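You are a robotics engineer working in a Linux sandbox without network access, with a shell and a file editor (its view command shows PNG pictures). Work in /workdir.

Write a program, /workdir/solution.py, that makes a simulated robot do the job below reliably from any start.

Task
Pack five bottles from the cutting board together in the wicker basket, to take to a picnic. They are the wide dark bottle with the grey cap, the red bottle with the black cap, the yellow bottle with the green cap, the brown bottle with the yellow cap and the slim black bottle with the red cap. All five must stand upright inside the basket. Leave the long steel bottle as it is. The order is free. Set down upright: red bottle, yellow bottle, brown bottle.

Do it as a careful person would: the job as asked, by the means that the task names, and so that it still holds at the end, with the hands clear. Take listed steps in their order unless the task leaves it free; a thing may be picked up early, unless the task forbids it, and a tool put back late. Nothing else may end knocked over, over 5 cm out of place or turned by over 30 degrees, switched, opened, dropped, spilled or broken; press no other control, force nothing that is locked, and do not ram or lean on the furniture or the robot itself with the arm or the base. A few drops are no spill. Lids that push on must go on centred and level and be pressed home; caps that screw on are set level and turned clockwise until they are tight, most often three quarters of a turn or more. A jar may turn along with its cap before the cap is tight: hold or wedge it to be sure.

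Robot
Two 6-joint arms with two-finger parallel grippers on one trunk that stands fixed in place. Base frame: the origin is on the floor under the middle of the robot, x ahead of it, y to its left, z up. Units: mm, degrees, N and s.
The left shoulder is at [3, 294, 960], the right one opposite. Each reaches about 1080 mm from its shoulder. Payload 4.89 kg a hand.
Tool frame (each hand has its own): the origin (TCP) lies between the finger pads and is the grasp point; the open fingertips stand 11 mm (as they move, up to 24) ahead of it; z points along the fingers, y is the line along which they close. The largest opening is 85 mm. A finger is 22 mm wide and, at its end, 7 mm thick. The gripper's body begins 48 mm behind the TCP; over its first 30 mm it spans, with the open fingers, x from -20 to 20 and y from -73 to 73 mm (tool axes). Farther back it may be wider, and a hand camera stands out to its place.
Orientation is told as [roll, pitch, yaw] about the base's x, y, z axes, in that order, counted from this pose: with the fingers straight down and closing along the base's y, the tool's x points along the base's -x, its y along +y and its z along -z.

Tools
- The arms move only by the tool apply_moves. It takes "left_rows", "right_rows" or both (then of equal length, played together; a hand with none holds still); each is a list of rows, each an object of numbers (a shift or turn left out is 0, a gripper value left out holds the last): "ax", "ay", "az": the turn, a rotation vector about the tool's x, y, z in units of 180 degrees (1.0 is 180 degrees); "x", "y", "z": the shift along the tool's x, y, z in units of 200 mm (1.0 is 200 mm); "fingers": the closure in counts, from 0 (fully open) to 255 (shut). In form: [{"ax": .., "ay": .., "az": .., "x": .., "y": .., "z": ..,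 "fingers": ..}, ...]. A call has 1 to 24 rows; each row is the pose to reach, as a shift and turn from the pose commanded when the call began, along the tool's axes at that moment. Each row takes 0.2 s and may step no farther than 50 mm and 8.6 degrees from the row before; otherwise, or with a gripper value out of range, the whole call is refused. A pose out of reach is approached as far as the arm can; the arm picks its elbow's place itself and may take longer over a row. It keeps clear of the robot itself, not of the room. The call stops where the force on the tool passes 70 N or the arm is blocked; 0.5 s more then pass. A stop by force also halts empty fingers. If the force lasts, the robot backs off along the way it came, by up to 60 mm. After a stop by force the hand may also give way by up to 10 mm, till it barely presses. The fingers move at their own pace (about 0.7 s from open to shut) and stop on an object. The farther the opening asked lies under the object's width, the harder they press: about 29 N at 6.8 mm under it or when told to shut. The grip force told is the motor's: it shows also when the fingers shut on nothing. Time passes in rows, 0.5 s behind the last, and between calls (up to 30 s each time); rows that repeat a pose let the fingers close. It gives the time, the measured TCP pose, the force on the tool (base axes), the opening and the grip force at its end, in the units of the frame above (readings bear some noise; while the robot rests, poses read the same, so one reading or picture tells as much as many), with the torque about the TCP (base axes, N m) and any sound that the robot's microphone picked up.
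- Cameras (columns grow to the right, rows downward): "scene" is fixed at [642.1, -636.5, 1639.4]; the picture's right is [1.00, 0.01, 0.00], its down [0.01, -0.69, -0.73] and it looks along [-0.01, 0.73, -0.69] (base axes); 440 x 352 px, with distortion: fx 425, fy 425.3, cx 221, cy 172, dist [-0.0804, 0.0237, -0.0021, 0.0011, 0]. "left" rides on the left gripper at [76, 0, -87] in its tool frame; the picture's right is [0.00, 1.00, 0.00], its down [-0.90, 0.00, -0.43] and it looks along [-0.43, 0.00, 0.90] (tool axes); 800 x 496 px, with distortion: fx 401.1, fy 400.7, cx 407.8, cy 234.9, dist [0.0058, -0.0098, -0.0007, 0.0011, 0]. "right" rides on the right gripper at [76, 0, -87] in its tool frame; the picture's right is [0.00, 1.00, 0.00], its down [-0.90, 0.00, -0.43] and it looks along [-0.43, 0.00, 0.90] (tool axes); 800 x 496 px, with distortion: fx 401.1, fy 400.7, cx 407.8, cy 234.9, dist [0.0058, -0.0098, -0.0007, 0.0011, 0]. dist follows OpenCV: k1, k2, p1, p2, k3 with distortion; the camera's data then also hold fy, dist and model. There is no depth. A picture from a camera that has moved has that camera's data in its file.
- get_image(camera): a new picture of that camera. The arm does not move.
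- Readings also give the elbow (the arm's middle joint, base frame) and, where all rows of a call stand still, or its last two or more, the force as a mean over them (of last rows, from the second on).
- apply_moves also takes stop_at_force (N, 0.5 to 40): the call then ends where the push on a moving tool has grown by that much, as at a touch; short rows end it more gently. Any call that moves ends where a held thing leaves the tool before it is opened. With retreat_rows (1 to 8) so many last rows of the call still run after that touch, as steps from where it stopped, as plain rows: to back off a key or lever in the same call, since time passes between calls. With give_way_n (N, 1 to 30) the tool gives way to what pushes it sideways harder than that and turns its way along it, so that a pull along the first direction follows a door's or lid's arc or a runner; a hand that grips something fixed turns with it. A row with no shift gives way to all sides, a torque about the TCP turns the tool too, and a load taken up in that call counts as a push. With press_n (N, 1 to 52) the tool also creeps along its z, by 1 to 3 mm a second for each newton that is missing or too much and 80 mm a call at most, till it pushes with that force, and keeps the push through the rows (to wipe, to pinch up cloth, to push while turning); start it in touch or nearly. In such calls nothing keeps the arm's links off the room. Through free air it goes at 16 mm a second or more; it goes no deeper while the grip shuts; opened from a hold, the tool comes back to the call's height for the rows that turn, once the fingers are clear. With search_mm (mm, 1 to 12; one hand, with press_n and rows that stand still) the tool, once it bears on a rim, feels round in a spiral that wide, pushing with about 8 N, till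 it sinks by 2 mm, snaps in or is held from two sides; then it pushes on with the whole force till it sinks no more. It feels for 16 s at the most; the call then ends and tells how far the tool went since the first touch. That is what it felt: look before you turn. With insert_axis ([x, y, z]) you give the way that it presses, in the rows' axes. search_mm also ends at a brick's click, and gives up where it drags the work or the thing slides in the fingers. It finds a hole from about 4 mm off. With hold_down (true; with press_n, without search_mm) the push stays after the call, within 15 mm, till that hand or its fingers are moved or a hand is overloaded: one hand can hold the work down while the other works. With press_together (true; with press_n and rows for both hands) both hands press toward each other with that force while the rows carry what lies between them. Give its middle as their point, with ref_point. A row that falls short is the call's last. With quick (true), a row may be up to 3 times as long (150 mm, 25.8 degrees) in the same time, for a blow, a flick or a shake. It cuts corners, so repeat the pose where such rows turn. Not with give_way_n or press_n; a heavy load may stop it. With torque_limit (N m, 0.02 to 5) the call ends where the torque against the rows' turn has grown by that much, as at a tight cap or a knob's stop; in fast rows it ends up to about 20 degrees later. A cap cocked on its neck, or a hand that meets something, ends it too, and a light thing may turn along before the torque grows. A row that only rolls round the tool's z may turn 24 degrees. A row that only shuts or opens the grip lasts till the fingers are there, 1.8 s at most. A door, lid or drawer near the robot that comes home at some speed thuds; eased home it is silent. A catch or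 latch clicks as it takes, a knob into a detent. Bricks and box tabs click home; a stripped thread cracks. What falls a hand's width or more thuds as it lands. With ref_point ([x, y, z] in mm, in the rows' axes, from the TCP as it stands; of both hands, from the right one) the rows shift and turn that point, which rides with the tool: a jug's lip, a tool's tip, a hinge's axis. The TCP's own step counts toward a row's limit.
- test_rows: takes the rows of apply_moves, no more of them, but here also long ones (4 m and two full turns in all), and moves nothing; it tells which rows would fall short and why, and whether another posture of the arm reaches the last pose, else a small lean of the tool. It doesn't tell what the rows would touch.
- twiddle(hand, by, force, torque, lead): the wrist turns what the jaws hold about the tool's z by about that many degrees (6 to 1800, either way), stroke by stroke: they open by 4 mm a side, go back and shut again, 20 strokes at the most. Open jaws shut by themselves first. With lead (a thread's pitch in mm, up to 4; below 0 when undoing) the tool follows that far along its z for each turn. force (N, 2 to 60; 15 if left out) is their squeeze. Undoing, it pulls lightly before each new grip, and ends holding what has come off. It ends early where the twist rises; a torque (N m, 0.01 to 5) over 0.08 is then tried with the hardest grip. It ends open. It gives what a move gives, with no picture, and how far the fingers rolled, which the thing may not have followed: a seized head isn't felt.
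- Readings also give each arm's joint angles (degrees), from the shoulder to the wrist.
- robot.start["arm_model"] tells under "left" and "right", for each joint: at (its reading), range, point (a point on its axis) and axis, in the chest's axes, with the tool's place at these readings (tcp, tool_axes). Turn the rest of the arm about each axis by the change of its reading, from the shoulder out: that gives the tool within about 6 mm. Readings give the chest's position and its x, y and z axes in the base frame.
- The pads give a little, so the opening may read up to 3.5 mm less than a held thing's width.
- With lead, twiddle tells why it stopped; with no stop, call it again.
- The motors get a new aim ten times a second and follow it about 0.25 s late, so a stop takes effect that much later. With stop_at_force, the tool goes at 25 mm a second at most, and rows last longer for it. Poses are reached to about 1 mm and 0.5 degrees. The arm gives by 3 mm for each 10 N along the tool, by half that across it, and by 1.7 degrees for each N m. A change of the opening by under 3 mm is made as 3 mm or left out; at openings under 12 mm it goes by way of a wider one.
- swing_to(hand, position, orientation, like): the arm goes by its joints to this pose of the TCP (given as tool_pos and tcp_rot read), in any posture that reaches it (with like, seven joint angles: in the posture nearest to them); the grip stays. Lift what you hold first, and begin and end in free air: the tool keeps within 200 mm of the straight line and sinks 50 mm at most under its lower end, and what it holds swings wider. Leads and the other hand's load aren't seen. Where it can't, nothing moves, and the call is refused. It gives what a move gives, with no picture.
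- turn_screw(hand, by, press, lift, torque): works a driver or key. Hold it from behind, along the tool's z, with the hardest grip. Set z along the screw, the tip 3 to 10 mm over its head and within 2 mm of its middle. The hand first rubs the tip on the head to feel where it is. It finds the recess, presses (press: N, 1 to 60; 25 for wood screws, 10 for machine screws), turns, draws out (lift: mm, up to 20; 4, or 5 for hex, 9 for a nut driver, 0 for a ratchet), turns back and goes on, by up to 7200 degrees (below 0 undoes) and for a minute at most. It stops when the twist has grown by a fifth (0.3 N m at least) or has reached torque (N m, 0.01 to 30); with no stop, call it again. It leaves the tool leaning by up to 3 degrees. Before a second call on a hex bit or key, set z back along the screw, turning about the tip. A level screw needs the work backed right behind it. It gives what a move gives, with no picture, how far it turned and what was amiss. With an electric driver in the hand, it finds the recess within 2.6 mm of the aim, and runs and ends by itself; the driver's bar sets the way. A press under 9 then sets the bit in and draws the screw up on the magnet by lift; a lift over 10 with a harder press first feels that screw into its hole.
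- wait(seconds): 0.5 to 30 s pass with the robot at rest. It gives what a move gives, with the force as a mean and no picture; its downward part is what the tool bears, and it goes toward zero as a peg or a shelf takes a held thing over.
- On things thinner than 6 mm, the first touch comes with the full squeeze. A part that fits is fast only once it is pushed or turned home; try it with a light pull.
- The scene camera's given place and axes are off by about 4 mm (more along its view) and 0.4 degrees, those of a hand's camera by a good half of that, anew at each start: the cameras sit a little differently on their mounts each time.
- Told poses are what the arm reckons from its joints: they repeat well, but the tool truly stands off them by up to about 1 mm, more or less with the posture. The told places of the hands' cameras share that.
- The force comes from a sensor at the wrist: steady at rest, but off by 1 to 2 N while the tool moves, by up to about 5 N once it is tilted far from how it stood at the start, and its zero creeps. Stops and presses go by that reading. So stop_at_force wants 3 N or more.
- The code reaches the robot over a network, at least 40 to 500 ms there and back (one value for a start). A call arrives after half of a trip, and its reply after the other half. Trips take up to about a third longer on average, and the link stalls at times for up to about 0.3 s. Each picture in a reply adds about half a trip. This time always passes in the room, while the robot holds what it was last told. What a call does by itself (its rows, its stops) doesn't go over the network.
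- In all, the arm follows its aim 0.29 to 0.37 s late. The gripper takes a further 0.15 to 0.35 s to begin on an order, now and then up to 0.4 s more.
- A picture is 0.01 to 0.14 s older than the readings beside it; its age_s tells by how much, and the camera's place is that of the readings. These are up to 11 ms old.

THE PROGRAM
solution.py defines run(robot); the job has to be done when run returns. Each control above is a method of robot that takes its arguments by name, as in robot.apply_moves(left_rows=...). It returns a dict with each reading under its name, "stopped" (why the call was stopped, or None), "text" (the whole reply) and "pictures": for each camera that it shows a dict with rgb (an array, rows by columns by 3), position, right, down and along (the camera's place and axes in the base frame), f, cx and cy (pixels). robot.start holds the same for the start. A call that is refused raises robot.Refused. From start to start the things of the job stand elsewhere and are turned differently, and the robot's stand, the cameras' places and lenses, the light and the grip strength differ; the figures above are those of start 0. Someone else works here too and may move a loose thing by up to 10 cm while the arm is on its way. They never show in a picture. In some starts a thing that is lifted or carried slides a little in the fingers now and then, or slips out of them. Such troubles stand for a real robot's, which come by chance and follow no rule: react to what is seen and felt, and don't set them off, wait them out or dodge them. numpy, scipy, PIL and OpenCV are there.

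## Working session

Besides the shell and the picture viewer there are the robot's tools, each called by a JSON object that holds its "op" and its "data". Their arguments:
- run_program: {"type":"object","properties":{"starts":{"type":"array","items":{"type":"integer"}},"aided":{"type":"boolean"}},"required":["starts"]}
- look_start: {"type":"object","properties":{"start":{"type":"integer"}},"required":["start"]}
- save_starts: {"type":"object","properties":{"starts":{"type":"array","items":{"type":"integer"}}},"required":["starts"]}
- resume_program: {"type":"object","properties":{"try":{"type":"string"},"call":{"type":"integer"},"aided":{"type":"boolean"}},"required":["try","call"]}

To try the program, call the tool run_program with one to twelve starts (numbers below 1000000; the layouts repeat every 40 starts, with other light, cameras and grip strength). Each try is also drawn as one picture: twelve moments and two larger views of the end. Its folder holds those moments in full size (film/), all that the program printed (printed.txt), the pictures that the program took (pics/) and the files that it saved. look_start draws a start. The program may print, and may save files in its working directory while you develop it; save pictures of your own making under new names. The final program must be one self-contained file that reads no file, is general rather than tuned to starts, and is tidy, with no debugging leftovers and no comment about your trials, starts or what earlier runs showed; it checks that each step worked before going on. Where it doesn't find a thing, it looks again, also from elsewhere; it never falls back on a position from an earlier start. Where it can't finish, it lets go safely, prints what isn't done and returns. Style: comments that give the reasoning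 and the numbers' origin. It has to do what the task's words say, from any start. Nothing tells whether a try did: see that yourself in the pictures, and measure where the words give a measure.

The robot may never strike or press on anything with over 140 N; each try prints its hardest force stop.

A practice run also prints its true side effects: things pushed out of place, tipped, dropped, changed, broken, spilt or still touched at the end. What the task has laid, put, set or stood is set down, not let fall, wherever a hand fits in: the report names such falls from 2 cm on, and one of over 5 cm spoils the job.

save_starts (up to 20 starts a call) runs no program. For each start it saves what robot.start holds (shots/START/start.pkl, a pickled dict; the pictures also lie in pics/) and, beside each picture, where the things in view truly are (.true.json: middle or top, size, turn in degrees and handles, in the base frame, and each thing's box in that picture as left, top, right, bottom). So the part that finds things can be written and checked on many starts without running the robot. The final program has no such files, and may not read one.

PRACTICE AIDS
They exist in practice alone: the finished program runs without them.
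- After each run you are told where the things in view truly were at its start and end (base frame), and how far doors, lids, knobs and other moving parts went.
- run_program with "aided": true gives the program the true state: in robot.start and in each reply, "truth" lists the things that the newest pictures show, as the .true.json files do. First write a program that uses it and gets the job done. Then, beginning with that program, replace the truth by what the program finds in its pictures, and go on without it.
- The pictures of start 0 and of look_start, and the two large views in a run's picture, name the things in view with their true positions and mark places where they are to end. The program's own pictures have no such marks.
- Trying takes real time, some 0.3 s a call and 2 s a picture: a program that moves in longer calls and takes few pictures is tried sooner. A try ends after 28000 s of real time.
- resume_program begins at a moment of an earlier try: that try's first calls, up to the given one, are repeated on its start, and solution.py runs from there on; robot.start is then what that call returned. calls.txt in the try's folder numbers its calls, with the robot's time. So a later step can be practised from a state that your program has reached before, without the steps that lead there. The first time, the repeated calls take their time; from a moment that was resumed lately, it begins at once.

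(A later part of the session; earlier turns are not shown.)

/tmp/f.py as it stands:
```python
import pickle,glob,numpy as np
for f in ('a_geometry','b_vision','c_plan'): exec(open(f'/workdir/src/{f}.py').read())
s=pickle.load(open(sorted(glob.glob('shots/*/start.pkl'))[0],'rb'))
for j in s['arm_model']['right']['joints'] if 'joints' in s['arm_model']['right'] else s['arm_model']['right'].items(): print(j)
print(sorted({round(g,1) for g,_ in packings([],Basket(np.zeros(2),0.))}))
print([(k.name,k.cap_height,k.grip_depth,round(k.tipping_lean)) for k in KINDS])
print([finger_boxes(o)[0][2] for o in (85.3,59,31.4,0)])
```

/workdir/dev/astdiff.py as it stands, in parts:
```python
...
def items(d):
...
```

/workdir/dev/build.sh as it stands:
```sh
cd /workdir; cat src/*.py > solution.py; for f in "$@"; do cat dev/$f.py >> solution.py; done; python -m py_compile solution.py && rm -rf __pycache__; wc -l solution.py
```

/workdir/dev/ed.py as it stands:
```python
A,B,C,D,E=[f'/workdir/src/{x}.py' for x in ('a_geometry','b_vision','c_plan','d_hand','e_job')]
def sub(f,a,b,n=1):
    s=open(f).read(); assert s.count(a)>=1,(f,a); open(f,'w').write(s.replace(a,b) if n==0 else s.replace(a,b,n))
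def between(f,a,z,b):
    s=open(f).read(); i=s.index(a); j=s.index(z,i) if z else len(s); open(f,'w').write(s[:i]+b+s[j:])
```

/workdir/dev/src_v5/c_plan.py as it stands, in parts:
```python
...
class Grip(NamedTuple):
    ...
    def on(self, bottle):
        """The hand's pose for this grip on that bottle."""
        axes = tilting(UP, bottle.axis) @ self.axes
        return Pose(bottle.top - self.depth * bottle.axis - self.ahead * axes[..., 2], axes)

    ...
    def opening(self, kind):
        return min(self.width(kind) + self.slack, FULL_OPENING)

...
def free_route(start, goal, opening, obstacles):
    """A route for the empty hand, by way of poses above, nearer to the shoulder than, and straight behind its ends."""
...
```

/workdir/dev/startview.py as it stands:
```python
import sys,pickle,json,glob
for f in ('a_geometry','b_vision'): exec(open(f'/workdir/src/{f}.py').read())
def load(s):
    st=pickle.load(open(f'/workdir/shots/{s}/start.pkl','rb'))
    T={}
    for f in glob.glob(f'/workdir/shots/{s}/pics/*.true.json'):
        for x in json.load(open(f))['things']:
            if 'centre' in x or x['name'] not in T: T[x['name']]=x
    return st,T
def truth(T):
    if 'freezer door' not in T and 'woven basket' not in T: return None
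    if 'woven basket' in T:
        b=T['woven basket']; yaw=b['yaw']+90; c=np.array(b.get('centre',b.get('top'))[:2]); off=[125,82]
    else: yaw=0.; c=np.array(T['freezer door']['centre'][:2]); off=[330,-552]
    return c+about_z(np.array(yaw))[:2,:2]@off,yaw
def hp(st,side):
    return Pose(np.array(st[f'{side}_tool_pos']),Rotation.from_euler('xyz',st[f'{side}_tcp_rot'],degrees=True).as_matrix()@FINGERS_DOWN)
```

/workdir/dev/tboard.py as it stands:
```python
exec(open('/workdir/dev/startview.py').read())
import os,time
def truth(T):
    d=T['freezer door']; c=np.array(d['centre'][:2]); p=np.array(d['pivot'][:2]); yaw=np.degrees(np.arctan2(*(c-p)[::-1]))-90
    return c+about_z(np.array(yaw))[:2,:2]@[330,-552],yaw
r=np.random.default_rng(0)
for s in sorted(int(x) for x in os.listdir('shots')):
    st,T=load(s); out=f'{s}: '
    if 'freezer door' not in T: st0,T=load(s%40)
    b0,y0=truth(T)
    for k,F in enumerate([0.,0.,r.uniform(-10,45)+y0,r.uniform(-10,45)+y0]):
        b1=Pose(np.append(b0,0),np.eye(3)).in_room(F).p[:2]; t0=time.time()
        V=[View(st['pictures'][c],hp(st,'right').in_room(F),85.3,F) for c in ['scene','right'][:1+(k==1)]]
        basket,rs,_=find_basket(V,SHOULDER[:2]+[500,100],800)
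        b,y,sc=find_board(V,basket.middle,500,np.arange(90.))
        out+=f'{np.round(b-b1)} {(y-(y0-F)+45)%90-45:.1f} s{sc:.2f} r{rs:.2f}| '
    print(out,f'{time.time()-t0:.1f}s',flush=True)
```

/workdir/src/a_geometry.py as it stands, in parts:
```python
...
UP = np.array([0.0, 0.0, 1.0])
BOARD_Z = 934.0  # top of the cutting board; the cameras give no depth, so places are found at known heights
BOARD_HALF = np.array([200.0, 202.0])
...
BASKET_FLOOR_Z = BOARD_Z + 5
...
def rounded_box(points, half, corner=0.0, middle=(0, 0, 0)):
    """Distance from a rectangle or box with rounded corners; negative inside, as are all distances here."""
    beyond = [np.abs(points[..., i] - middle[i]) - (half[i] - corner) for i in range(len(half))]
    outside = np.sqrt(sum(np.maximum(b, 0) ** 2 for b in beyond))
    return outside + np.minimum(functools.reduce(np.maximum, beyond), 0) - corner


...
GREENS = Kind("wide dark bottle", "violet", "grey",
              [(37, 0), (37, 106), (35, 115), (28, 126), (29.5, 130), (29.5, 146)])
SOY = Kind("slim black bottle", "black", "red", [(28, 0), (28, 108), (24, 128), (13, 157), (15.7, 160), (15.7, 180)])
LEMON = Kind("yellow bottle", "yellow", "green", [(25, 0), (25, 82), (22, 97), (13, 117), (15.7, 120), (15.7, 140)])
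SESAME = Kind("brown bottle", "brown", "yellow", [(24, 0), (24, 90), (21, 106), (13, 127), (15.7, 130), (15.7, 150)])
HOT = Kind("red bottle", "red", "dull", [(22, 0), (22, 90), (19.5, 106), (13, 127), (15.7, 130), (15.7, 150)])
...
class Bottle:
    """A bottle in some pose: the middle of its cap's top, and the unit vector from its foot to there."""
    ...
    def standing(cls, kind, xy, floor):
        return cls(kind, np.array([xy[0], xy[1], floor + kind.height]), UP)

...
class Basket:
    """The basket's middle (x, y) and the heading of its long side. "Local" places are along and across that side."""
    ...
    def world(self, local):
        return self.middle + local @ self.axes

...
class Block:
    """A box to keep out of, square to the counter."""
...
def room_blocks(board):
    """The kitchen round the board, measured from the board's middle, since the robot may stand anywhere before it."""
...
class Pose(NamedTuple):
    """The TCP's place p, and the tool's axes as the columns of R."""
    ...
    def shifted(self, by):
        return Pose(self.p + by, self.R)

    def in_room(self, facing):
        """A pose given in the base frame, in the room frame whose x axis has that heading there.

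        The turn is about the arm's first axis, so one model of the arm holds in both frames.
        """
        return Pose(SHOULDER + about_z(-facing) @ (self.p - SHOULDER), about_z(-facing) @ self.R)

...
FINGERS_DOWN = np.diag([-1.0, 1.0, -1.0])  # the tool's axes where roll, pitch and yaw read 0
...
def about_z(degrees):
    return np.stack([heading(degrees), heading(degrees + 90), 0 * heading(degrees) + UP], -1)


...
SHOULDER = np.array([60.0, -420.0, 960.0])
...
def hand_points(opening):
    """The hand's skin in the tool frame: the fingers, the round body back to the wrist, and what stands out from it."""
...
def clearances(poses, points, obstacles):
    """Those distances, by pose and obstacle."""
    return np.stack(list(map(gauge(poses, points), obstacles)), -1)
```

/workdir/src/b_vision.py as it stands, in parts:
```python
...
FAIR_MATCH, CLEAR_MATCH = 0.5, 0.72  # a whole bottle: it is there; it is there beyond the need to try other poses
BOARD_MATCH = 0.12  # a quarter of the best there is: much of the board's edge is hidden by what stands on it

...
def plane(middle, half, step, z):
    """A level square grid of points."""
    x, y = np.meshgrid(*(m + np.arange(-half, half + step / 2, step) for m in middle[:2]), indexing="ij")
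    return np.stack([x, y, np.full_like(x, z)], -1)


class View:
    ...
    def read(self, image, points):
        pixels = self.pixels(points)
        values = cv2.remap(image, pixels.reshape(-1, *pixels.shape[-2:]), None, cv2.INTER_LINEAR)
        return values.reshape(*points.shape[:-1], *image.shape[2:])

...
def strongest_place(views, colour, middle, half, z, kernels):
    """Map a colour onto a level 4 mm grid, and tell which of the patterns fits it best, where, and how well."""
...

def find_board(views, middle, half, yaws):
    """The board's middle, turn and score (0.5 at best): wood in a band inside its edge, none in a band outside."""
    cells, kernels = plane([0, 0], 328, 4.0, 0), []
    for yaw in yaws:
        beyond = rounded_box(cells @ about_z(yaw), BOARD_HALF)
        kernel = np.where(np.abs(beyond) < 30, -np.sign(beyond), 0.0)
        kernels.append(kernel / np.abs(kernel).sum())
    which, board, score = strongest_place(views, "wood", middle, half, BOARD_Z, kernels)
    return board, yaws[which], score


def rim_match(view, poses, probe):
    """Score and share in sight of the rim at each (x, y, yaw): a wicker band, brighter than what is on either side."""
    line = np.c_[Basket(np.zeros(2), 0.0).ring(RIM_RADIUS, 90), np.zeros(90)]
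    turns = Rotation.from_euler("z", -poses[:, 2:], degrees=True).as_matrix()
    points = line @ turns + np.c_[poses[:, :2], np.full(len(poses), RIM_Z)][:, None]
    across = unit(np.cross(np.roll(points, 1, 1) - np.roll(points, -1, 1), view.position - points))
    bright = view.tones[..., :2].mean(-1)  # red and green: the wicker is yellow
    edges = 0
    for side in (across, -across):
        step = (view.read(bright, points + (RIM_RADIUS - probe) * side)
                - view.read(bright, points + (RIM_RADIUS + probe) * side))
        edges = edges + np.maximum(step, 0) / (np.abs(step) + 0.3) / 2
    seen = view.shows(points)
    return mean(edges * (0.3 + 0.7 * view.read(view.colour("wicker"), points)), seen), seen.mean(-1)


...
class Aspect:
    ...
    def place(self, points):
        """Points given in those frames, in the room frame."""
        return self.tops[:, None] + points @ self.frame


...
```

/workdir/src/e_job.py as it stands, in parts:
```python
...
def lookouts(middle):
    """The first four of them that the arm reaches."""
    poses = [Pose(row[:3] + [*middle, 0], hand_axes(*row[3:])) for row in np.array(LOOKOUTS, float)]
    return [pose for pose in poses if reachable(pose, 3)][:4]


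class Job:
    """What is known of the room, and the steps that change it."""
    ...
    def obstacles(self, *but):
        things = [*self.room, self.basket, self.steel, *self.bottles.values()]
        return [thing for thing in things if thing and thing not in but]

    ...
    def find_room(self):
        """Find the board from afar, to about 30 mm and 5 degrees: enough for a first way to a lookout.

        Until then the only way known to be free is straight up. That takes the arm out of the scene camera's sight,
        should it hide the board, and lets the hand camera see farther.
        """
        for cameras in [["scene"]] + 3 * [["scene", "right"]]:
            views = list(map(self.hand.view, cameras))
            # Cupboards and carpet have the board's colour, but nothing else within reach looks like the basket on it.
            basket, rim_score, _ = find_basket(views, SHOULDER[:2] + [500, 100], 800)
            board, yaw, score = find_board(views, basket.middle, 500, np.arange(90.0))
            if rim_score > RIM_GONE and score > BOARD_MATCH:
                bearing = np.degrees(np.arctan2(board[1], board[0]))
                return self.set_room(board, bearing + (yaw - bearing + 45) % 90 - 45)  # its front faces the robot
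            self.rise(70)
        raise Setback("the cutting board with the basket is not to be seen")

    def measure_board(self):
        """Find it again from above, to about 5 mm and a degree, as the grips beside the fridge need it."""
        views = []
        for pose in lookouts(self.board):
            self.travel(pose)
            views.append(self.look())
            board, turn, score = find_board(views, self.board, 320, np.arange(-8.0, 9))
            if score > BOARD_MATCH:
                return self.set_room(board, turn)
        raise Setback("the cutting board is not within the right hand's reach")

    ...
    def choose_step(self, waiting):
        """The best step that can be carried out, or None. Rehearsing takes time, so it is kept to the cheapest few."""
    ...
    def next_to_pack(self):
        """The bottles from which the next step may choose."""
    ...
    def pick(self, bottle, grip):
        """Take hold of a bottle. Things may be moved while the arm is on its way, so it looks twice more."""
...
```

```bash
cd /workdir && python - <<'EOF'
import sys; sys.path.insert(0,'dev')
from ed import *
between(B,'def find_board(','def rim_match(','''def find_board(views, middle, half, yaws):
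    """The board's middle, turn and score: the share of wood in a band inside its edge, less that in a band outside."""
    cells, kernels = plane([0, 0], 328, 4.0, 0), []
    for yaw in yaws:
        beyond = rounded_box(cells @ about_z(yaw), BOARD_HALF)
        # The inner band is the wider one, since things hide much of it, while any wood outside tells against a place.
        inner, outer = np.abs(beyond + 45) < 45, np.abs(beyond - 15) < 15
        kernels.append(inner / inner.sum() - outer / outer.sum())
    which, board, score = strongest_place(views, "wood", middle, half, BOARD_Z, kernels)
    return board, yaws[which], score


''')
sub(B,"BOARD_MATCH = 0.12  # a quarter of the best there is: much of the board's edge is hidden by what stands on it","BOARD_MATCH = 0.15  # the board, of which what stands on it hides about half, and the arm maybe more")
sub(E,'to about 30 mm and 5 degrees','to about 35 mm and 4 degrees')
sub(E,'''"""Find it again from above, to about 5 mm and a degree, as the grips beside the fridge need it."""''','''"""Find it again from above: the grips beside the fridge need its side to about 5 mm and a degree."""''')
EOF
sh dev/build.sh; awk 'length>120{print FILENAME":"FNR": "length}' src/*.py; python dev/tboard.py | awk '{print}' | cut -c1-170 | tail -56
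cat > dev/tstand.py <<'EOF'
import sys,time,json,glob,os
for f in sorted(glob.glob('/workdir/src/*.py')): exec(open(f).read())
from multiprocessing import Pool
import pickle
NAMES={'greens bottle':GREENS,'soy sauce bottle':SOY,'lemon juice bottle':LEMON,'sesame oil bottle':SESAME,'hot sauce bottle':HOT}
def angles(R): return int(round(np.degrees(np.arctan2(-R[0,1],R[1,1])))),int(round(np.degrees(np.arctan2(R[2,0],-R[2,2]))))
def layout(i):
    T={}
    for f in glob.glob(f'/workdir/shots/{i}/pics/*.true.json'):
        for x in json.load(open(f))['things']:
            if 'centre' in x or x['name'] not in T: T[x['name']]=x
    if not all(n in T for n in [*NAMES,'woven basket','freezer door']): return None
    d=T['freezer door']; c=np.array(d['centre'][:2]); p=np.array(d['pivot'][:2]); yaw=np.degrees(np.arctan2(*(c-p)[::-1]))-90
    R=about_z(yaw)[:2,:2]; b0=c+R@[335,-552]; loc=lambda p:(np.array(p[:2])-b0)@R
    b=T['woven basket']
    return loc(b.get('centre',b.get('top'))),(b['yaw']-yaw)%180,{k:loc(T[n]['centre']) for n,k in NAMES.items()}
class FH: pass
def do(a):
    i,yaw,o=a; L=layout(i)
    if not L: return ''
    sh=np.array(o)+about_z(float(yaw))[:2,:2]@[60,-420]; board=SHOULDER[:2]-sh
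    j=Job.__new__(Job); j.tried_grips=[]; j.board=board; j.basket=Basket(board+L[0],L[1]); j.bottles={k:Bottle.standing(k,board+p,BOARD_Z) for k,p in L[2].items()}
    j.room=room_blocks(board); j.steel=Block(np.array([*(board+[115,-130]),BOARD_Z]),np.array([*(board+[205,120]),BOARD_Z+80])); j.set_down=set(); j.hand=FH()
    LO=lookouts(board); out=f'{i} yaw{yaw} {o} L{len(LO)}: '; t0=time.time()
    for s in (26,10,28):
        st=pickle.load(open(f'/workdir/shots/{s}/start.pkl','rb')); p=Pose(np.array(st['right_tool_pos']),FINGERS_DOWN).in_room(-float(yaw))
        if clearances(p,hand_points(85.3),j.room).min()>20 and not free_route(p,LO[0],85.3,j.room): out+=f'NOFIRST{s} '
    for a,b in zip(LO,LO[1:]+LO[:1]):
        r=free_route(a,b,85.3,j.obstacles()); out+=str(len(r.poses)) if r else 'X'
    out+=' '
    for n in range(5):
        j.hand.pose=LO[0]; s=j.choose_step(j.next_to_pack())
        if not s: out+=f' FAIL {[(b.top[:2]-board).round() for b in j.next_to_pack()]}'; break
        b=s.bottle; k=b.kind; g=s.pick.on(b); del j.bottles[k]; ob=j.obstacles()
        t=Bottle.standing(k,j.basket.world(s.places[k]),BASKET_FLOOR_Z); d=s.drop.on(t)
        c1=clearances(g,hand_points(s.pick.opening(k)),ob).min(); c2=clearances(d,hand_points(s.drop.opening(k)),ob).min()
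        j.bottles[k]=t; j.set_down.add(k); r4=free_route(d.shifted(85*UP),LO[0],85.3,j.obstacles())
        out+=f"{k.name[:3]} {angles(g.R)[0]}/{angles(d.R)[0]}/t{angles(g.R)[1]} c{c1:.0f}/{c2:.0f}{'' if r4 else ' NOROUTE'}| "
    return out+f'{time.time()-t0:.0f}s'
if __name__=='__main__':
    r=np.random.default_rng(int(sys.argv[1])); jobs=[]
    for i in range(30):
        jobs.append((i,int(r.choice(eval(sys.argv[2]))),(int(r.choice([-810,-860])),int(r.choice([-42,8,58])))))
    with Pool(os.cpu_count()) as p:
        for o in p.imap(do,jobs):
            if o: print(o,flush=True)
EOF
nproc; timeout 500 python dev/tstand.py 0 "[45]"
```

```text
< truncated: earlier output is in /tmp/bash_jobs.1000/d564cf44b3f5/stdout >
| [-11. -10.] -1.2 s0.46 r0.51|  1.0s
49: [ 7. -9.] 0.0 s0.47 r0.61| [ 1. -7.] 0.0 s0.42 r0.44| [  5. -11.] 0.1 s0.45 r0.61| [ 9. -9.] -0.2 s0.46 r0.61|  0.9s
50: [-1.  2.] 0.0 s0.48 r0.60| [-1.  2.] 0.0 s0.39 r0.48| [3. 0.] 0.6 s0.47 r0.60| [2. 0.] -0.0 s0.47 r0.60|  1.0s
52: [  7. -13.] 0.0 s0.53 r0.62| [ -5. -10.] 0.0 s0.37 r0.56| [  3. -14.] 0.2 s0.51 r0.62| [ -3. -18.] 0.5 s0.50 r0.63|  0.9s
55: [26. -5.] 0.0 s0.49 r0.60| [-25.  -5.] 0.0 s0.39 r0.57| [ 24. -14.] 1.5 s0.47 r0.60| [ 23. -12.] 1.4 s0.47 r0.60|  0.9s
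57: [11. -9.] 1.0 s0.50 r0.60| [ -1. -16.] 3.0 s0.40 r0.54| [  2. -15.] 1.1 s0.48 r0.60| [ -0. -16.] 0.7 s0.47 r0.60|  1.0s
62: [2. 0.] 0.0 s0.61 r0.55| [-6. -2.] 0.0 s0.45 r0.53| [ 3. -3.] 0.2 s0.58 r0.55| [ 3. -1.] 0.3 s0.58 r0.55|  0.9s
64: [ -2. -10.] 0.0 s0.43 r0.56| [ -2. -22.] 0.0 s0.23 r0.56| [-5. -9.] 0.7 s0.42 r0.56| [ -5. -10.] 1.4 s0.42 r0.56|  0.9s
65: [-4.  4.] 0.0 s0.43 r0.61| [-8. -1.] 0.0 s0.42 r0.50| [-7.  5.] 2.1 s0.41 r0.61| [-4.  5.] 2.2 s0.41 r0.61|  1.0s
66: [ -7. -15.] -1.0 s0.46 r0.52| [ -6. -13.] -1.0 s0.45 r0.55| [  2. -18.] -0.2 s0.46 r0.52| [ -2. -15.] -0.6 s0.46 r0.52|  0.9s
67: [ -8. -12.] 0.0 s0.50 r0.59| [ -8. -16.] 0.0 s0.30 r0.59| [-14. -10.] 0.1 s0.48 r0.59| [-16.  -5.] -0.7 s0.48 r0.59|  1.0s
68: [ -6. -19.] 0.0 s0.51 r0.54| [ -9. -20.] 0.0 s0.39 r0.45| [ -8. -20.] -0.7 s0.50 r0.54| [-18. -14.] 0.1 s0.50 r0.54|  1.0s
106: [-25.  -5.] -1.0 s0.60 r0.55| [-18.  -2.] 2.0 s0.46 r0.50| [-22.  -8.] 0.0 s0.61 r0.55| [-26.  -6.] -0.8 s0.61 r0.55|  0.9s
146: [-10.  -8.] -1.0 s0.43 r0.61| [ -1. -10.] 1.0 s0.34 r0.60| [  3. -13.] -1.2 s0.45 r0.61| [ -9. -11.] -0.5 s0.44 r0.61|  0.9s
186: [0. 4.] -1.0 s0.50 r0.58| [-4. -4.] -1.0 s0.46 r0.30| [-1.  6.] -1.0 s0.50 r0.58| [-1.  6.] -0.4 s0.50 r0.58|  1.0s
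226: [-29.  10.] 2.0 s0.49 r0.48| [-22.   9.] 2.0 s0.44 r0.31| [-30. -12.] 2.2 s0.50 r0.48| [-26.  10.] 1.5 s0.49 r0.48|  0.9s
266: [-22.  -9.] 0.0 s0.55 r0.49| [-22.  -9.] 0.0 s0.36 r0.49| [-22.  -9.] -0.1 s0.54 r0.49| [-20. -12.] 0.2 s0.55 r0.49|  0.9s
306: [15.  8.] -2.0 s0.36 r0.39| [-5. -8.] 0.0 s0.22 r0.39| [ 8. 12.] -1.6 s0.35 r0.39| [ 8. 14.] -1.2 s0.35 r0.39|  1.1s
346: [  5. -18.] 3.0 s0.43 r0.62| [ 1. -7.] 1.0 s0.39 r0.48| [  8. -15.] 3.1 s0.43 r0.62| [ 10. -17.] 3.8 s0.43 r0.62|  1.0s
386: [ -2. -11.] 0.0 s0.52 r0.63| [ 1. -6.] 0.0 s0.49 r0.38| [ 6. -9.] -0.4 s0.52 r0.63| [ 4. -8.] -0.4 s0.52 r0.63|  1.0s
2
0 yaw45 (-860, 8) L4: 1111 red -40/-150/t20 c28/26| bro -120/-110/t40 c43/25| wid -130/-160/t10 c47/18| yel -130/-90/t20 c47/18| sli -130/-110/t30 c37/25| 94s
1 yaw45 (-860, -42) L4: 1111 red -120/-140/t30 c24/27| wid -130/-140/t20 c43/26| bro -130/-50/t10 c30/20| yel -130/-80/t30 c45/17| sli -130/-120/t40 c76/25| 32s
2 yaw45 (-810, -42) L4: 1111 yel -100/-140/t20 c30/17| red -90/-110/t10 c29/26| bro -120/-110/t40 c39/25| wid -130/-160/t10 c40/18| sli -130/-60/t30 c85/27| 91s
3 yaw45 (-810, -42) L4: 1111 red -120/-120/t30 c35/25| wid -130/-140/t20 c62/25| yel -130/-90/t30 c30/17| bro -130/-60/t10 c39/21| sli -130/-120/t40 c71/24| 92s
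4 yaw45 (-810, 58) L4: 1111 red -120/-120/t30 c30/25| bro -130/-120/t30 c58/24| wid -130/-160/t0 c54/20| yel -140/-90/t10 c12/19| sli -130/-110/t30 c74/25| 101s
5 yaw45 (-860, 58) L4: 1111 red -120/-140/t30 c38/25| yel -130/-130/t30 c34/17| bro -120/-110/t10 c32/25| wid -130/-160/t0 c50/20| sli -130/-70/t30 c66/24| 41s
6 yaw45 (-860, 8) L4: 1111 red -120/-150/t30 c34/25| bro -110/-120/t30 c29/24| wid -130/-160/t10 c42/18| yel -130/-90/t30 c45/18| sli -130/-110/t30 c38/25| 52s
7 yaw45 (-860, 58) L4: 1111 red -120/-140/t30 c37/25| yel -130/-130/t30 c28/17| bro -130/-110/t30 c28/19| wid -130/-160/t0 c56/20| sli -130/-70/t30 c62/24| 46s
8 yaw45 (-860, 8) L4: 1111 red -120/-150/t30 c35/25| bro -130/-120/t30 c36/24| wid -130/-160/t10 c38/18| yel -130/-90/t30 c45/18| sli -130/-110/t30 c85/25| 41s
9 yaw45 (-860, 58) L4: 1111 red -120/-140/t30 c34/25| yel -130/-130/t30 c32/17| bro -130/-110/t20 c39/23| wid -120/-160/t0 c39/20| sli -130/-70/t30 c61/24| 55s
Still running in the background as job /tmp/bash_jobs.1000/d564cf44b3f5 (pid 9980).
```

```bash
cd /workdir && sh dev/build.sh spy
```

```text
1876 solution.py
```

{"op": "run_program", "data": {"starts": [26,66,106,226,306,10], "aided": true}}

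```text
start 26: the program ran to its end; ended at 311 s after 127 calls; force stops 0; side effects: none; picture: runs/027_start26/film.png
truly, at the start (base frame, mm): greens bottle middle [537.0, -691.0, 1005.0], turned 137.0 degrees; woven basket top [453.0, -580.0, 939.0], turned -135.0 degrees; hot sauce bottle middle [579.0, -455.0, 1009.0], turned -151.0 degrees; lemon juice bottle middle [610.0, -385.0, 1004.0], turned 62.0 degrees; sesame oil bottle middle [722.0, -483.0, 1009.0], turned -132.0 degrees; soy sauce bottle middle [694.0, -598.0, 1024.0], turned 170.0 degrees; woven basket middle [453.0, -580.0, 984.0], turned -135.0 degrees; greens bottle cap middle [537.0, -691.0, 1072.0], turned 137.0 degrees; freezer door middle [756.0, 14.0, 1319.0], turned to 0.0 degrees (shut 0.0, open 115.0)
truly, at the end (base frame, mm): greens bottle middle [493.0, -570.0, 1011.0], turned 106.0 degrees; hot sauce bottle middle [471.0, -508.0, 1014.0], turned 170.0 degrees; lemon juice bottle middle [394.0, -604.0, 1009.0], turned 117.0 degrees; sesame oil bottle middle [426.0, -557.0, 1014.0], turned -112.0 degrees; soy sauce bottle middle [447.0, -627.0, 1029.0], turned -160.0 degrees; greens bottle cap middle [493.0, -570.0, 1078.0], turned 106.0 degrees
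truly, parts that move: freezer door turns from 0 (shut) to 115 (open) degrees: 0 at the start, 0 to 0 on the way, 0 at the end; faucet lever turns from 0 (shut) to 32 (open) degrees: -0 at the start, -0 to -0 on the way, -0 at the end; faucet spout turns from 0 (shut) to 95 (open) degrees: 0 at the start, 0 to 0 on the way, 0 at the end
All five bottles stand in the basket.

start 66: the program ran to its end; ended at 322 s after 128 calls; force stops 0; side effects: none; picture: runs/027_start66/film.png
truly, at the start (base frame, mm): greens bottle middle [537.0, -691.0, 1005.0], turned 137.0 degrees; woven basket top [453.0, -580.0, 939.0], turned -135.0 degrees; hot sauce bottle middle [579.0, -455.0, 1009.0], turned -151.0 degrees; lemon juice bottle middle [610.0, -385.0, 1004.0], turned 62.0 degrees; sesame oil bottle middle [722.0, -483.0, 1009.0], turned -132.0 degrees; soy sauce bottle middle [694.0, -598.0, 1024.0], turned 170.0 degrees; woven basket middle [453.0, -580.0, 984.0], turned -135.0 degrees; greens bottle cap middle [537.0, -691.0, 1072.0], turned 137.0 degrees; freezer door middle [756.0, 14.0, 1319.0], turned to 0.0 degrees (shut 0.0, open 115.0); cutting board middle [603.0, -614.0, 926.0], turned -135.0 degrees
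truly, at the end (base frame, mm): greens bottle middle [492.0, -573.0, 1011.0], turned 106.0 degrees; hot sauce bottle middle [471.0, -510.0, 1014.0], turned 170.0 degrees; lemon juice bottle middle [395.0, -605.0, 1009.0], turned 114.0 degrees; sesame oil bottle middle [426.0, -557.0, 1014.0], turned -112.0 degrees; soy sauce bottle middle [448.0, -629.0, 1029.0], turned -170.0 degrees; greens bottle cap middle [492.0, -573.0, 1078.0], turned 106.0 degrees
truly, parts that move: freezer door turns from 0 (shut) to 115 (open) degrees: 0 at the start, 0 to 0 on the way, 0 at the end; disposal switch turns from 0 (shut) to 44 (open) degrees: -0 at the start, -0 to -0 on the way, -0 at the end; faucet lever turns from 0 (shut) to 32 (open) degrees: -0 at the start, -0 to -0 on the way, -0 at the end; faucet spout turns from 0 (shut) to 95 (open) degrees: 0 at the start, 0 to 0 on the way, 0 at the end
All five bottles stand in the basket.

start 106: the program ran to its end; ended at 311 s after 127 calls; force stops 0; side effects: none; picture: runs/027_start106/film.png
truly, at the start (base frame, mm): greens bottle middle [537.0, -691.0, 1005.0], turned 137.0 degrees; woven basket top [453.0, -580.0, 939.0], turned -135.0 degrees; hot sauce bottle middle [579.0, -455.0, 1009.0], turned -151.0 degrees; lemon juice bottle middle [610.0, -385.0, 1004.0], turned 62.0 degrees; sesame oil bottle middle [722.0, -483.0, 1009.0], turned -132.0 degrees; soy sauce bottle middle [694.0, -598.0, 1024.0], turned 170.0 degrees; greens bottle cap middle [537.0, -691.0, 1072.0], turned 137.0 degrees; woven basket middle [453.0, -580.0, 984.0], turned -135.0 degrees; cutting board middle [603.0, -614.0, 926.0], turned -135.0 degrees; steel bottle middle [683.0, -744.0, 967.0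], turned -44.0 degrees; freezer door middle [756.0, 14.0, 1319.0], turned to 0.0 degrees (shut 0.0, open 115.0); steel bottle cap middle [759.0, -668.0, 967.0], turned -44.0 degrees
truly, at the end (base frame, mm): greens bottle middle [492.0, -573.0, 1011.0], turned 107.0 degrees; hot sauce bottle middle [470.0, -509.0, 1014.0], turned 169.0 degrees; lemon juice bottle middle [393.0, -602.0, 1009.0], turned 103.0 degrees; sesame oil bottle middle [427.0, -556.0, 1014.0], turned -112.0 degrees; soy sauce bottle middle [445.0, -629.0, 1029.0], turned -170.0 degrees; greens bottle cap middle [492.0, -573.0, 1078.0], turned 107.0 degrees
truly, parts that move: freezer door turns from 0 (shut) to 115 (open) degrees: 0 at the start, 0 to 0 on the way, 0 at the end; faucet lever turns from 0 (shut) to 32 (open) degrees: -0 at the start, -0 to -0 on the way, -0 at the end; faucet spout turns from 0 (shut) to 95 (open) degrees: 0 at the start, 0 to 0 on the way, 0 at the end
All five bottles stand in the basket.

start 226: the program ran to its end; ended at 341 s after 135 calls; force stops 0; side effects: none; picture: runs/027_start226/film.png
truly, at the start (base frame, mm): greens bottle middle [537.0, -691.0, 1005.0], turned 137.0 degrees; woven basket top [453.0, -580.0, 939.0], turned -135.0 degrees; hot sauce bottle middle [579.0, -455.0, 1009.0], turned -151.0 degrees; lemon juice bottle middle [610.0, -385.0, 1004.0], turned 62.0 degrees; sesame oil bottle middle [722.0, -483.0, 1009.0], turned -132.0 degrees; soy sauce bottle middle [694.0, -598.0, 1024.0], turned 170.0 degrees; woven basket middle [453.0, -580.0, 984.0], turned -135.0 degrees; greens bottle cap middle [537.0, -691.0, 1072.0], turned 137.0 degrees; freezer door middle [756.0, 14.0, 1319.0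], turned to 0.0 degrees (shut 0.0, open 115.0); cutting board middle [603.0, -614.0, 926.0], turned -135.0 degrees
truly, at the end (base frame, mm): greens bottle middle [449.0, -570.0, 1011.0], turned 166.0 degrees; hot sauce bottle middle [472.0, -510.0, 1014.0], turned 172.0 degrees; lemon juice bottle middle [515.0, -557.0, 1009.0], turned 154.0 degrees; sesame oil bottle middle [389.0, -596.0, 1014.0], turned -111.0 degrees; soy sauce bottle middle [437.0, -636.0, 1029.0], turned -130.0 degrees; greens bottle cap middle [449.0, -570.0, 1078.0], turned 166.0 degrees
truly, parts that move: freezer door turns from 0 (shut) to 115 (open) degrees: 0 at the start, 0 to 0 on the way, 0 at the end; faucet spout turns from 0 (shut) to 95 (open) degrees: 0 at the start, 0 to 0 on the way, 0 at the end; faucet lever turns from 0 (shut) to 32 (open) degrees: -0 at the start, -0 to -0 on the way, -0 at the end
All five bottles stand in the basket.

start 306: the program ran to its end; ended at 340 s after 128 calls; force stops 0; side effects: none; picture: runs/027_start306/film.png
truly, at the start (base frame, mm): greens bottle middle [537.0, -691.0, 1005.0], turned 137.0 degrees; woven basket top [453.0, -580.0, 939.0], turned -135.0 degrees; hot sauce bottle middle [579.0, -455.0, 1009.0], turned -151.0 degrees; lemon juice bottle middle [610.0, -385.0, 1004.0], turned 62.0 degrees; sesame oil bottle middle [722.0, -483.0, 1009.0], turned -132.0 degrees; soy sauce bottle middle [694.0, -598.0, 1024.0], turned 170.0 degrees; sweetener box middle [49.0, -891.0, 992.0], turned -143.0 degrees; plastic cup middle [100.0, -1054.0, 975.0], turned -135.0 degrees; dish brush middle [254.0, -968.0, 935.0], turned -135.0 degrees; pasta server middle [7.0, -1059.0, 996.0],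 turned -133.0 degrees; freezer door middle [756.0, 14.0, 1319.0], turned to 0.0 degrees (shut 0.0, open 115.0); greens bottle cap middle [537.0, -691.0, 1072.0], turned 137.0 degrees; woven basket middle [453.0, -580.0, 984.0], turned -135.0 degrees; dish rack middle [71.0, -1166.0, 984.0], turned -135.0 degrees; dotted plate middle [208.0, -1197.0, 1016.0], turned -132.0 degrees
truly, at the end (base frame, mm): greens bottle middle [493.0, -574.0, 1011.0], turned 107.0 degrees; hot sauce bottle middle [471.0, -510.0, 1014.0], turned 169.0 degrees; lemon juice bottle middle [393.0, -599.0, 1009.0], turned 103.0 degrees; sesame oil bottle middle [427.0, -555.0, 1014.0], turned -112.0 degrees; soy sauce bottle middle [446.0, -628.0, 1029.0], turned -170.0 degrees; greens bottle cap middle [494.0, -574.0, 1078.0], turned 107.0 degrees
truly, parts that move: freezer door turns from 0 (shut) to 115 (open) degrees: 0 at the start, 0 to 0 on the way, 0 at the end; disposal switch turns from 0 (shut) to 44 (open) degrees: -0 at the start, -0 to -0 on the way, -0 at the end; faucet lever turns from 0 (shut) to 32 (open) degrees: -0 at the start, -0 to -0 on the way, -0 at the end; faucet spout turns from 0 (shut) to 95 (open) degrees: 0 at the start, 0 to 0 on the way, 0 at the end
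All five bottles stand in the basket.

start 10: the program ran to its end; ended at 281 s after 132 calls; force stops 0; side effects: none; picture: runs/027_start10/film.png
truly, at the start (base frame, mm): greens bottle middle [817.0, -120.0, 1005.0], turned -160.0 degrees; woven basket top [680.0, -40.0, 939.0], turned -90.0 degrees; hot sauce bottle middle [829.0, 172.0, 1009.0], turned -121.0 degrees; lemon juice bottle middle [669.0, 189.0, 1004.0], turned 96.0 degrees; sesame oil bottle middle [857.0, 64.0, 1009.0], turned 116.0 degrees; soy sauce bottle middle [751.0, 154.0, 1024.0], turned -99.0 degrees; dish soap trigger middle [512.0, -878.0, 1143.0], turned to -0.0 degrees (shut 0.0, open 22.0); sweetener box middle [614.0, -545.0, 992.0], turned -98.0 degrees; freezer door middle [475.0, 594.0, 1319.0], turned to 0.0 degrees (shut 0.0, open 115.0); kitchen timer dial middle [452.0, -860.0, 953.0], turned to 0.0 degrees (shut 0.0, open 330.0); dish soap spray bottle middle [525.0, -903.0, 1056.0], turned -152.0 degrees; kitchen timer middle [452.0, -860.0, 927.0], turned -90.0 degrees; woven basket middle [680.0, -40.0, 984.0], turned -90.0 degrees; pasta server middle [704.0, -694.0, 996.0], turned -88.0 degrees
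truly, at the end (base frame, mm): greens bottle middle [703.0, -63.0, 1011.0], turned -180.0 degrees; hot sauce bottle middle [643.0, -35.0, 1014.0], turned -106.0 degrees; lemon juice bottle middle [649.0, 19.0, 1009.0], turned 86.0 degrees; sesame oil bottle middle [645.0, -99.0, 1014.0], turned 136.0 degrees; soy sauce bottle middle [710.0, 17.0, 1029.0], turned -110.0 degrees; greens bottle cap middle [703.0, -63.0, 1078.0], turned -180.0 degrees; woven basket middle [680.0, -40.0, 984.0], turned -90.0 degrees; freezer door middle [475.0, 594.0, 1319.0], turned to 0.0 degrees (shut 0.0, open 115.0)
truly, parts that move: dish soap trigger turns from 0 (shut) to 22 (open) degrees: -0 at the start, -0 to -0 on the way, -0 at the end; freezer door turns from 0 (shut) to 115 (open) degrees: 0 at the start, 0 to 0 on the way, 0 at the end; kitchen timer dial turns from 0 (shut) to 330 (open) degrees: 0 at the start, 0 to 0 on the way, 0 at the end; faucet lever turns from 0 (shut) to 32 (open) degrees: -0 at the start, -0 to -0 on the way, -0 at the end; faucet spout turns from 0 (shut) to 95 (open) degrees: 0 at the start, 0 to 0 on the way, 0 at the end
All five bottles stand in the basket.
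```

```bash
tail -22 /tmp/bash_jobs.1000/d564cf44b3f5/stdout; head -42 /tmp/bash_jobs.1000/d564cf44b3f5/stdout | cut -c1-150
```

```text
146: [-10.  -8.] -1.0 s0.43 r0.61| [ -1. -10.] 1.0 s0.34 r0.60| [  3. -13.] -1.2 s0.45 r0.61| [ -9. -11.] -0.5 s0.44 r0.61|  0.9s
186: [0. 4.] -1.0 s0.50 r0.58| [-4. -4.] -1.0 s0.46 r0.30| [-1.  6.] -1.0 s0.50 r0.58| [-1.  6.] -0.4 s0.50 r0.58|  1.0s
226: [-29.  10.] 2.0 s0.49 r0.48| [-22.   9.] 2.0 s0.44 r0.31| [-30. -12.] 2.2 s0.50 r0.48| [-26.  10.] 1.5 s0.49 r0.48|  0.9s
266: [-22.  -9.] 0.0 s0.55 r0.49| [-22.  -9.] 0.0 s0.36 r0.49| [-22.  -9.] -0.1 s0.54 r0.49| [-20. -12.] 0.2 s0.55 r0.49|  0.9s
306: [15.  8.] -2.0 s0.36 r0.39| [-5. -8.] 0.0 s0.22 r0.39| [ 8. 12.] -1.6 s0.35 r0.39| [ 8. 14.] -1.2 s0.35 r0.39|  1.1s
346: [  5. -18.] 3.0 s0.43 r0.62| [ 1. -7.] 1.0 s0.39 r0.48| [  8. -15.] 3.1 s0.43 r0.62| [ 10. -17.] 3.8 s0.43 r0.62|  1.0s
386: [ -2. -11.] 0.0 s0.52 r0.63| [ 1. -6.] 0.0 s0.49 r0.38| [ 6. -9.] -0.4 s0.52 r0.63| [ 4. -8.] -0.4 s0.52 r0.63|  1.0s
2
0 yaw45 (-860, 8) L4: 1111 red -40/-150/t20 c28/26| bro -120/-110/t40 c43/25| wid -130/-160/t10 c47/18| yel -130/-90/t20 c47/18| sli -130/-110/t30 c37/25| 94s
1 yaw45 (-860, -42) L4: 1111 red -120/-140/t30 c24/27| wid -130/-140/t20 c43/26| bro -130/-50/t10 c30/20| yel -130/-80/t30 c45/17| sli -130/-120/t40 c76/25| 32s
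2 yaw45 (-810, -42) L4: 1111 yel -100/-140/t20 c30/17| red -90/-110/t10 c29/26| bro -120/-110/t40 c39/25| wid -130/-160/t10 c40/18| sli -130/-60/t30 c85/27| 91s
3 yaw45 (-810, -42) L4: 1111 red -120/-120/t30 c35/25| wid -130/-140/t20 c62/25| yel -130/-90/t30 c30/17| bro -130/-60/t10 c39/21| sli -130/-120/t40 c71/24| 92s
4 yaw45 (-810, 58) L4: 1111 red -120/-120/t30 c30/25| bro -130/-120/t30 c58/24| wid -130/-160/t0 c54/20| yel -140/-90/t10 c12/19| sli -130/-110/t30 c74/25| 101s
5 yaw45 (-860, 58) L4: 1111 red -120/-140/t30 c38/25| yel -130/-130/t30 c34/17| bro -120/-110/t10 c32/25| wid -130/-160/t0 c50/20| sli -130/-70/t30 c66/24| 41s
6 yaw45 (-860, 8) L4: 1111 red -120/-150/t30 c34/25| bro -110/-120/t30 c29/24| wid -130/-160/t10 c42/18| yel -130/-90/t30 c45/18| sli -130/-110/t30 c38/25| 52s
7 yaw45 (-860, 58) L4: 1111 red -120/-140/t30 c37/25| yel -130/-130/t30 c28/17| bro -130/-110/t30 c28/19| wid -130/-160/t0 c56/20| sli -130/-70/t30 c62/24| 46s
8 yaw45 (-860, 8) L4: 1111 red -120/-150/t30 c35/25| bro -130/-120/t30 c36/24| wid -130/-160/t10 c38/18| yel -130/-90/t30 c45/18| sli -130/-110/t30 c85/25| 41s
9 yaw45 (-860, 58) L4: 1111 red -120/-140/t30 c34/25| yel -130/-130/t30 c32/17| bro -130/-110/t20 c39/23| wid -120/-160/t0 c39/20| sli -130/-70/t30 c61/24| 55s
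10 yaw45 (-810, 58) L4: 1111 yel -140/-120/t30 c22/17| bro -130/-130/t30 c55/26| red -140/-110/t10 c29/26| wid -130/-170/t10 c35/25| sli -130/-60/t30 c86/26| 68s
11 yaw45 (-860, -42) L4: 1111 yel -100/-140/t20 c30/17| red -110/-100/t30 c18/25| bro -130/-110/t30 c28/25| wid -130/-160/t0 c56/20| sli -130/-60/t30 c90/27| 66s
13 yaw45 (-860, -42) L4: 1111 yel -130/-140/t10 c35/18| red -120/-100/t30 c27/25| bro -130/-110/t30 c55/25| wid -130/-160/t0 c50/20| sli -130/-60/t30 c78/27| 57s
14 yaw45 (-860, 58) L4: 1111 yel -130/-130/t30 c45/17| red -140/-110/t10 c21/26| bro -130/-110/t30 c35/25| wid -130/-170/t10 c46/25| sli -130/-60/t30 c76/26| 73s
1784 solution.py
0: [ -7. -10.] 0.0 s0.51 r0.51| [-7. -2.] 0.0 s0.47 r0.40| [-8. -9.] 0.0 s0.49 r0.51| [ -5. -11.] -0.2 s0.49 r0.51|  0.9s
1: [-5. -9.] 0.0 s0.48 r0.54| [-1. -8.] 0.0 s0.44 r0.46| [ -2. -13.] 1.3 s0.47 r0.54| [ -4. -12.] 0.9 s0.47 r0.54|  0.9s
2: [ -6. -13.] 0.0 s0.43 r0.63| [ -7. -11.] 0.0 s0.39 r0.54| [-15.  -9.] 0.7 s0.41 r0.63| [-13.  -7.] 0.2 s0.41 r0.63|  0.9s
3: [-7. -7.] 0.0 s0.52 r0.59| [-7. -7.] 0.0 s0.27 r0.59| [-9. -5.] -0.6 s0.49 r0.59| [-10.  -2.] -0.9 s0.49 r0.59|  0.9s
4: [ -5. -10.] 0.0 s0.47 r0.60| [-2. -6.] 0.0 s0.46 r0.40| [ -6. -10.] -0.1 s0.45 r0.60| [-10.  -6.] -0.6 s0.45 r0.60|  0.9s
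5: [ 5. -2.] 0.0 s0.47 r0.63| [-3. -3.] 0.0 s0.42 r0.53| [ 1. -6.] -1.1 s0.46 r0.63| [ 7. -2.] -0.8 s0.46 r0.63|  0.9s
6: [ 1. -6.] 0.0 s0.64 r0.62| [ 1. -3.] 0.0 s0.47 r0.56| [-4. -6.] 0.2 s0.61 r0.62| [ 1. -3.] -0.2 s0.64 r0.62|  0.9s
7: [-1. -0.] 0.0 s0.36 r0.51| [-0. -2.] 0.0 s0.41 r0.50| [4. 1.] 0.1 s0.34 r0.51| [-1. -1.] -0.3 s0.36 r0.51|  0.9s
8: [21. -6.] 0.0 s0.46 r0.53| [-14.  -3.] 0.0 s0.42 r0.44| [ 20. -20.] 0.5 s0.43 r0.53| [ 2. -6.] -0.2 s0.43 r0.53|  0.9s
9: [-3.  2.] 0.0 s0.46 r0.53| [-7.  2.] 0.0 s0.39 r0.45| [-2.  0.] -0.5 s0.44 r0.53| [-3.  4.] -0.8 s0.45 r0.53|  0.9s
10: [  3. -14.] 0.0 s0.52 r0.55| [  3. -14.] 0.0 s0.30 r0.55| [  7. -11.] -0.4 s0.51 r0.55| [  3. -13.] -0.2 s0.52 r0.55|  0.8s
11: [  2. -18.] 0.0 s0.47 r0.56| [ -2. -18.] 0.0 s0.27 r0.56| [ -6. -18.] -0.1 s0.45 r0.56| [ -9. -18.] 0.6 s0.44 r0.56|  0.9s
12: [ -1. -13.] 0.0 s0.56 r0.55| [ -5. -13.] 0.0 s0.32 r0.55| [ -7. -12.] -0.2 s0.53 r0.55| [ -4. -11.] 0.1 s0.53 r0.55|  0.9s
13: [  1. -10.] 0.0 s0.51 r0.57| [  1. -10.] 0.0 s0.42 r0.53| [-8. -7.] -1.2 s0.49 r0.57| [-9. -5.] -0.1 s0.48 r0.57|  0.9s
14: [ -1. -25.] 0.0 s0.53 r0.50| [ -3. -25.] 0.0 s0.40 r0.39| [-16. -23.] 0.7 s0.50 r0.50| [-15. -24.] -0.2 s0.50 r0.50|  0.9s
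15: [  5. -16.] 0.0 s0.45 r0.64| [  2. -13.] 0.0 s0.41 r0.56| [ -4. -17.] -1.1 s0.43 r0.64| [  3. -18.] -0.6 s0.43 r0.64|  0.8s
16: [ -3. -21.] 0.0 s0.54 r0.59| [ -2. -20.] 0.0 s0.43 r0.41| [ -3. -22.] -0.6 s0.53 r0.59| [-14. -18.] -0.3 s0.51 r0.59|  0.9s
17: [ -8. -11.] 0.0 s0.56 r0.56| [ -8. -11.] 0.0 s0.29 r0.56| [-11. -12.] 0.9 s0.54 r0.56| [ -7. -12.] 1.1 s0.54 r0.56|  0.8s
18: [-1. -8.] 0.0 s0.41 r0.60| [-5. -7.] 0.0 s0.43 r0.60| [ -4. -12.] -0.3 s0.39 r0.60| [-6. -7.] -0.1 s0.39 r0.60|  0.9s
19: [ 9. -2.] 0.0 s0.54 r0.63| [ 1. -4.] 0.0 s0.50 r0.61| [ 3. -8.] -0.6 s0.52 r0.63| [ 5. -5.] -0.3 s0.52 r0.63|  0.9s
20: [ 6. -2.] 0.0 s0.58 r0.62| [-2. -6.] 0.0 s0.51 r0.47| [ 2. -6.] -0.6 s0.56 r0.61| [ 5. -4.] -0.3 s0.56 r0.62|  0.9s
21: [  0. -15.] 0.0 s0.56 r0.57| [  2. -16.] 0.0 s0.46 r0.45| [ -3. -18.] 0.7 s0.54 r0.57| [  1. -16.] 0.6 s0.54 r0.57|  0.9s
22: [ -6. -10.] 0.0 s0.51 r0.53| [-10.  -7.] 0.0 s0.42 r0.51| [ -7. -12.] 0.5 s0.49 r0.53| [-11.  -8.] 1.0 s0.49 r0.53|  1.0s
23: [-1. -4.] 0.0 s0.55 r0.58| [-5. -5.] 0.0 s0.46 r0.45| [ 0. -7.] -0.5 s0.52 r0.58| [-3. -5.] -0.7 s0.51 r0.58|  1.0s
24: [ 13. -10.] 0.0 s0.44 r0.58| [ 6. -8.] 0.0 s0.36 r0.48| [13. -9.] 1.6 s0.44 r0.58| [  5. -16.] 1.8 s0.43 r0.58|  1.0s
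25: [ -5. -12.] 0.0 s0.52 r0.62| [ -5. -14.] 0.0 s0.39 r0.54| [ -9. -11.] 0.3 s0.49 r0.62| [ -9. -13.] 3.2 s0.49 r0.62|  1.0s
26: [-14.  -5.] 0.0 s0.53 r0.49| [-11.  -7.] 0.0 s0.47 r0.37| [-14.  -6.] 0.2 s0.53 r0.49| [ -6. -13.] 0.2 s0.54 r0.49|  0.9s
27: [ 1. -5.] 0.0 s0.53 r0.46| [-3. -9.] 0.0 s0.30 r0.46| [ -0. -10.] 0.5 s0.52 r0.46| [-1. -9.] 0.3 s0.53 r0.46|  0.9s
28: [15. -7.] 0.0 s0.50 r0.55| [-31. -10.] 0.0 s0.37 r0.43| [ 18. -15.] 4.8 s0.49 r0.55| [ 11. -21.] 3.8 s0.48 r0.55|  1.0s
29: [  7. -11.] 0.0 s0.52 r0.62| [ 3. -5.] 0.0 s0.44 r0.55| [ 12. -10.] -0.3 s0.50 r0.62| [10. -9.] -0.1 s0.51 r0.62|  1.0s
41: [-5. -6.] 0.0 s0.44 r0.58| [-1. -4.] 0.0 s0.41 r0.47| [ -5. -10.] 0.3 s0.43 r0.58| [-6. -8.] 0.9 s0.45 r0.58|  1.0s
43: [ 2. -7.] 0.0 s0.55 r0.64| [-2. -5.] 0.0 s0.44 r0.55| [ 2. -6.] -1.0 s0.54 r0.64| [-2. -6.] -1.1 s0.52 r0.64|  1.0s
47: [ 6. -6.] 0.0 s0.46 r0.52| [ 2. -2.] 0.0 s0.42 r0.40| [ 7. -8.] -0.6 s0.44 r0.52| [  4. -11.] -1.0 s0.44 r0.52|  1.0s
48: [ -5. -14.] 0.0 s0.48 r0.51| [-3. -5.] 0.0 s0.44 r0.48| [ -6. -12.] 1.0 s0.47 r0.51| [-11. -10.] -1.2 s0.46 r0.51|  1.0s
49: [ 7. -9.] 0.0 s0.47 r0.61| [ 1. -7.] 0.0 s0.42 r0.44| [  5. -11.] 0.1 s0.45 r0.61| [ 9. -9.] -0.2 s0.46 r0.61|  0.9s
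50: [-1.  2.] 0.0 s0.48 r0.60| [-1.  2.] 0.0 s0.39 r0.48| [3. 0.] 0.6 s0.47 r0.60| [2. 0.] -0.0 s0.47 r0.60|  1.0s
52: [  7. -13.] 0.0 s0.53 r0.62| [ -5. -10.] 0.0 s0.37 r0.56| [  3. -14.] 0.2 s0.51 r0.62| [ -3. -18.] 0.5 s0.50 r0.63|  0.9s
55: [26. -5.] 0.0 s0.49 r0.60| [-25.  -5.] 0.0 s0.39 r0.57| [ 24. -14.] 1.5 s0.47 r0.60| [ 23. -12.] 1.4 s0.47 r0.60|  0.9s
57: [11. -9.] 1.0 s0.50 r0.60| [ -1. -16.] 3.0 s0.40 r0.54| [  2. -15.] 1.1 s0.48 r0.60| [ -0. -16.] 0.7 s0.47 r0.60|  1.0s
62: [2. 0.] 0.0 s0.61 r0.55| [-6. -2.] 0.0 s0.45 r0.53| [ 3. -3.] 0.2 s0.58 r0.55| [ 3. -1.] 0.3 s0.58 r0.55|  0.9s
64: [ -2. -10.] 0.0 s0.43 r0.56| [ -2. -22.] 0.0 s0.23 r0.56| [-5. -9.] 0.7 s0.42 r0.56| [ -5. -10.] 1.4 s0.42 r0.56|  0.9s
```

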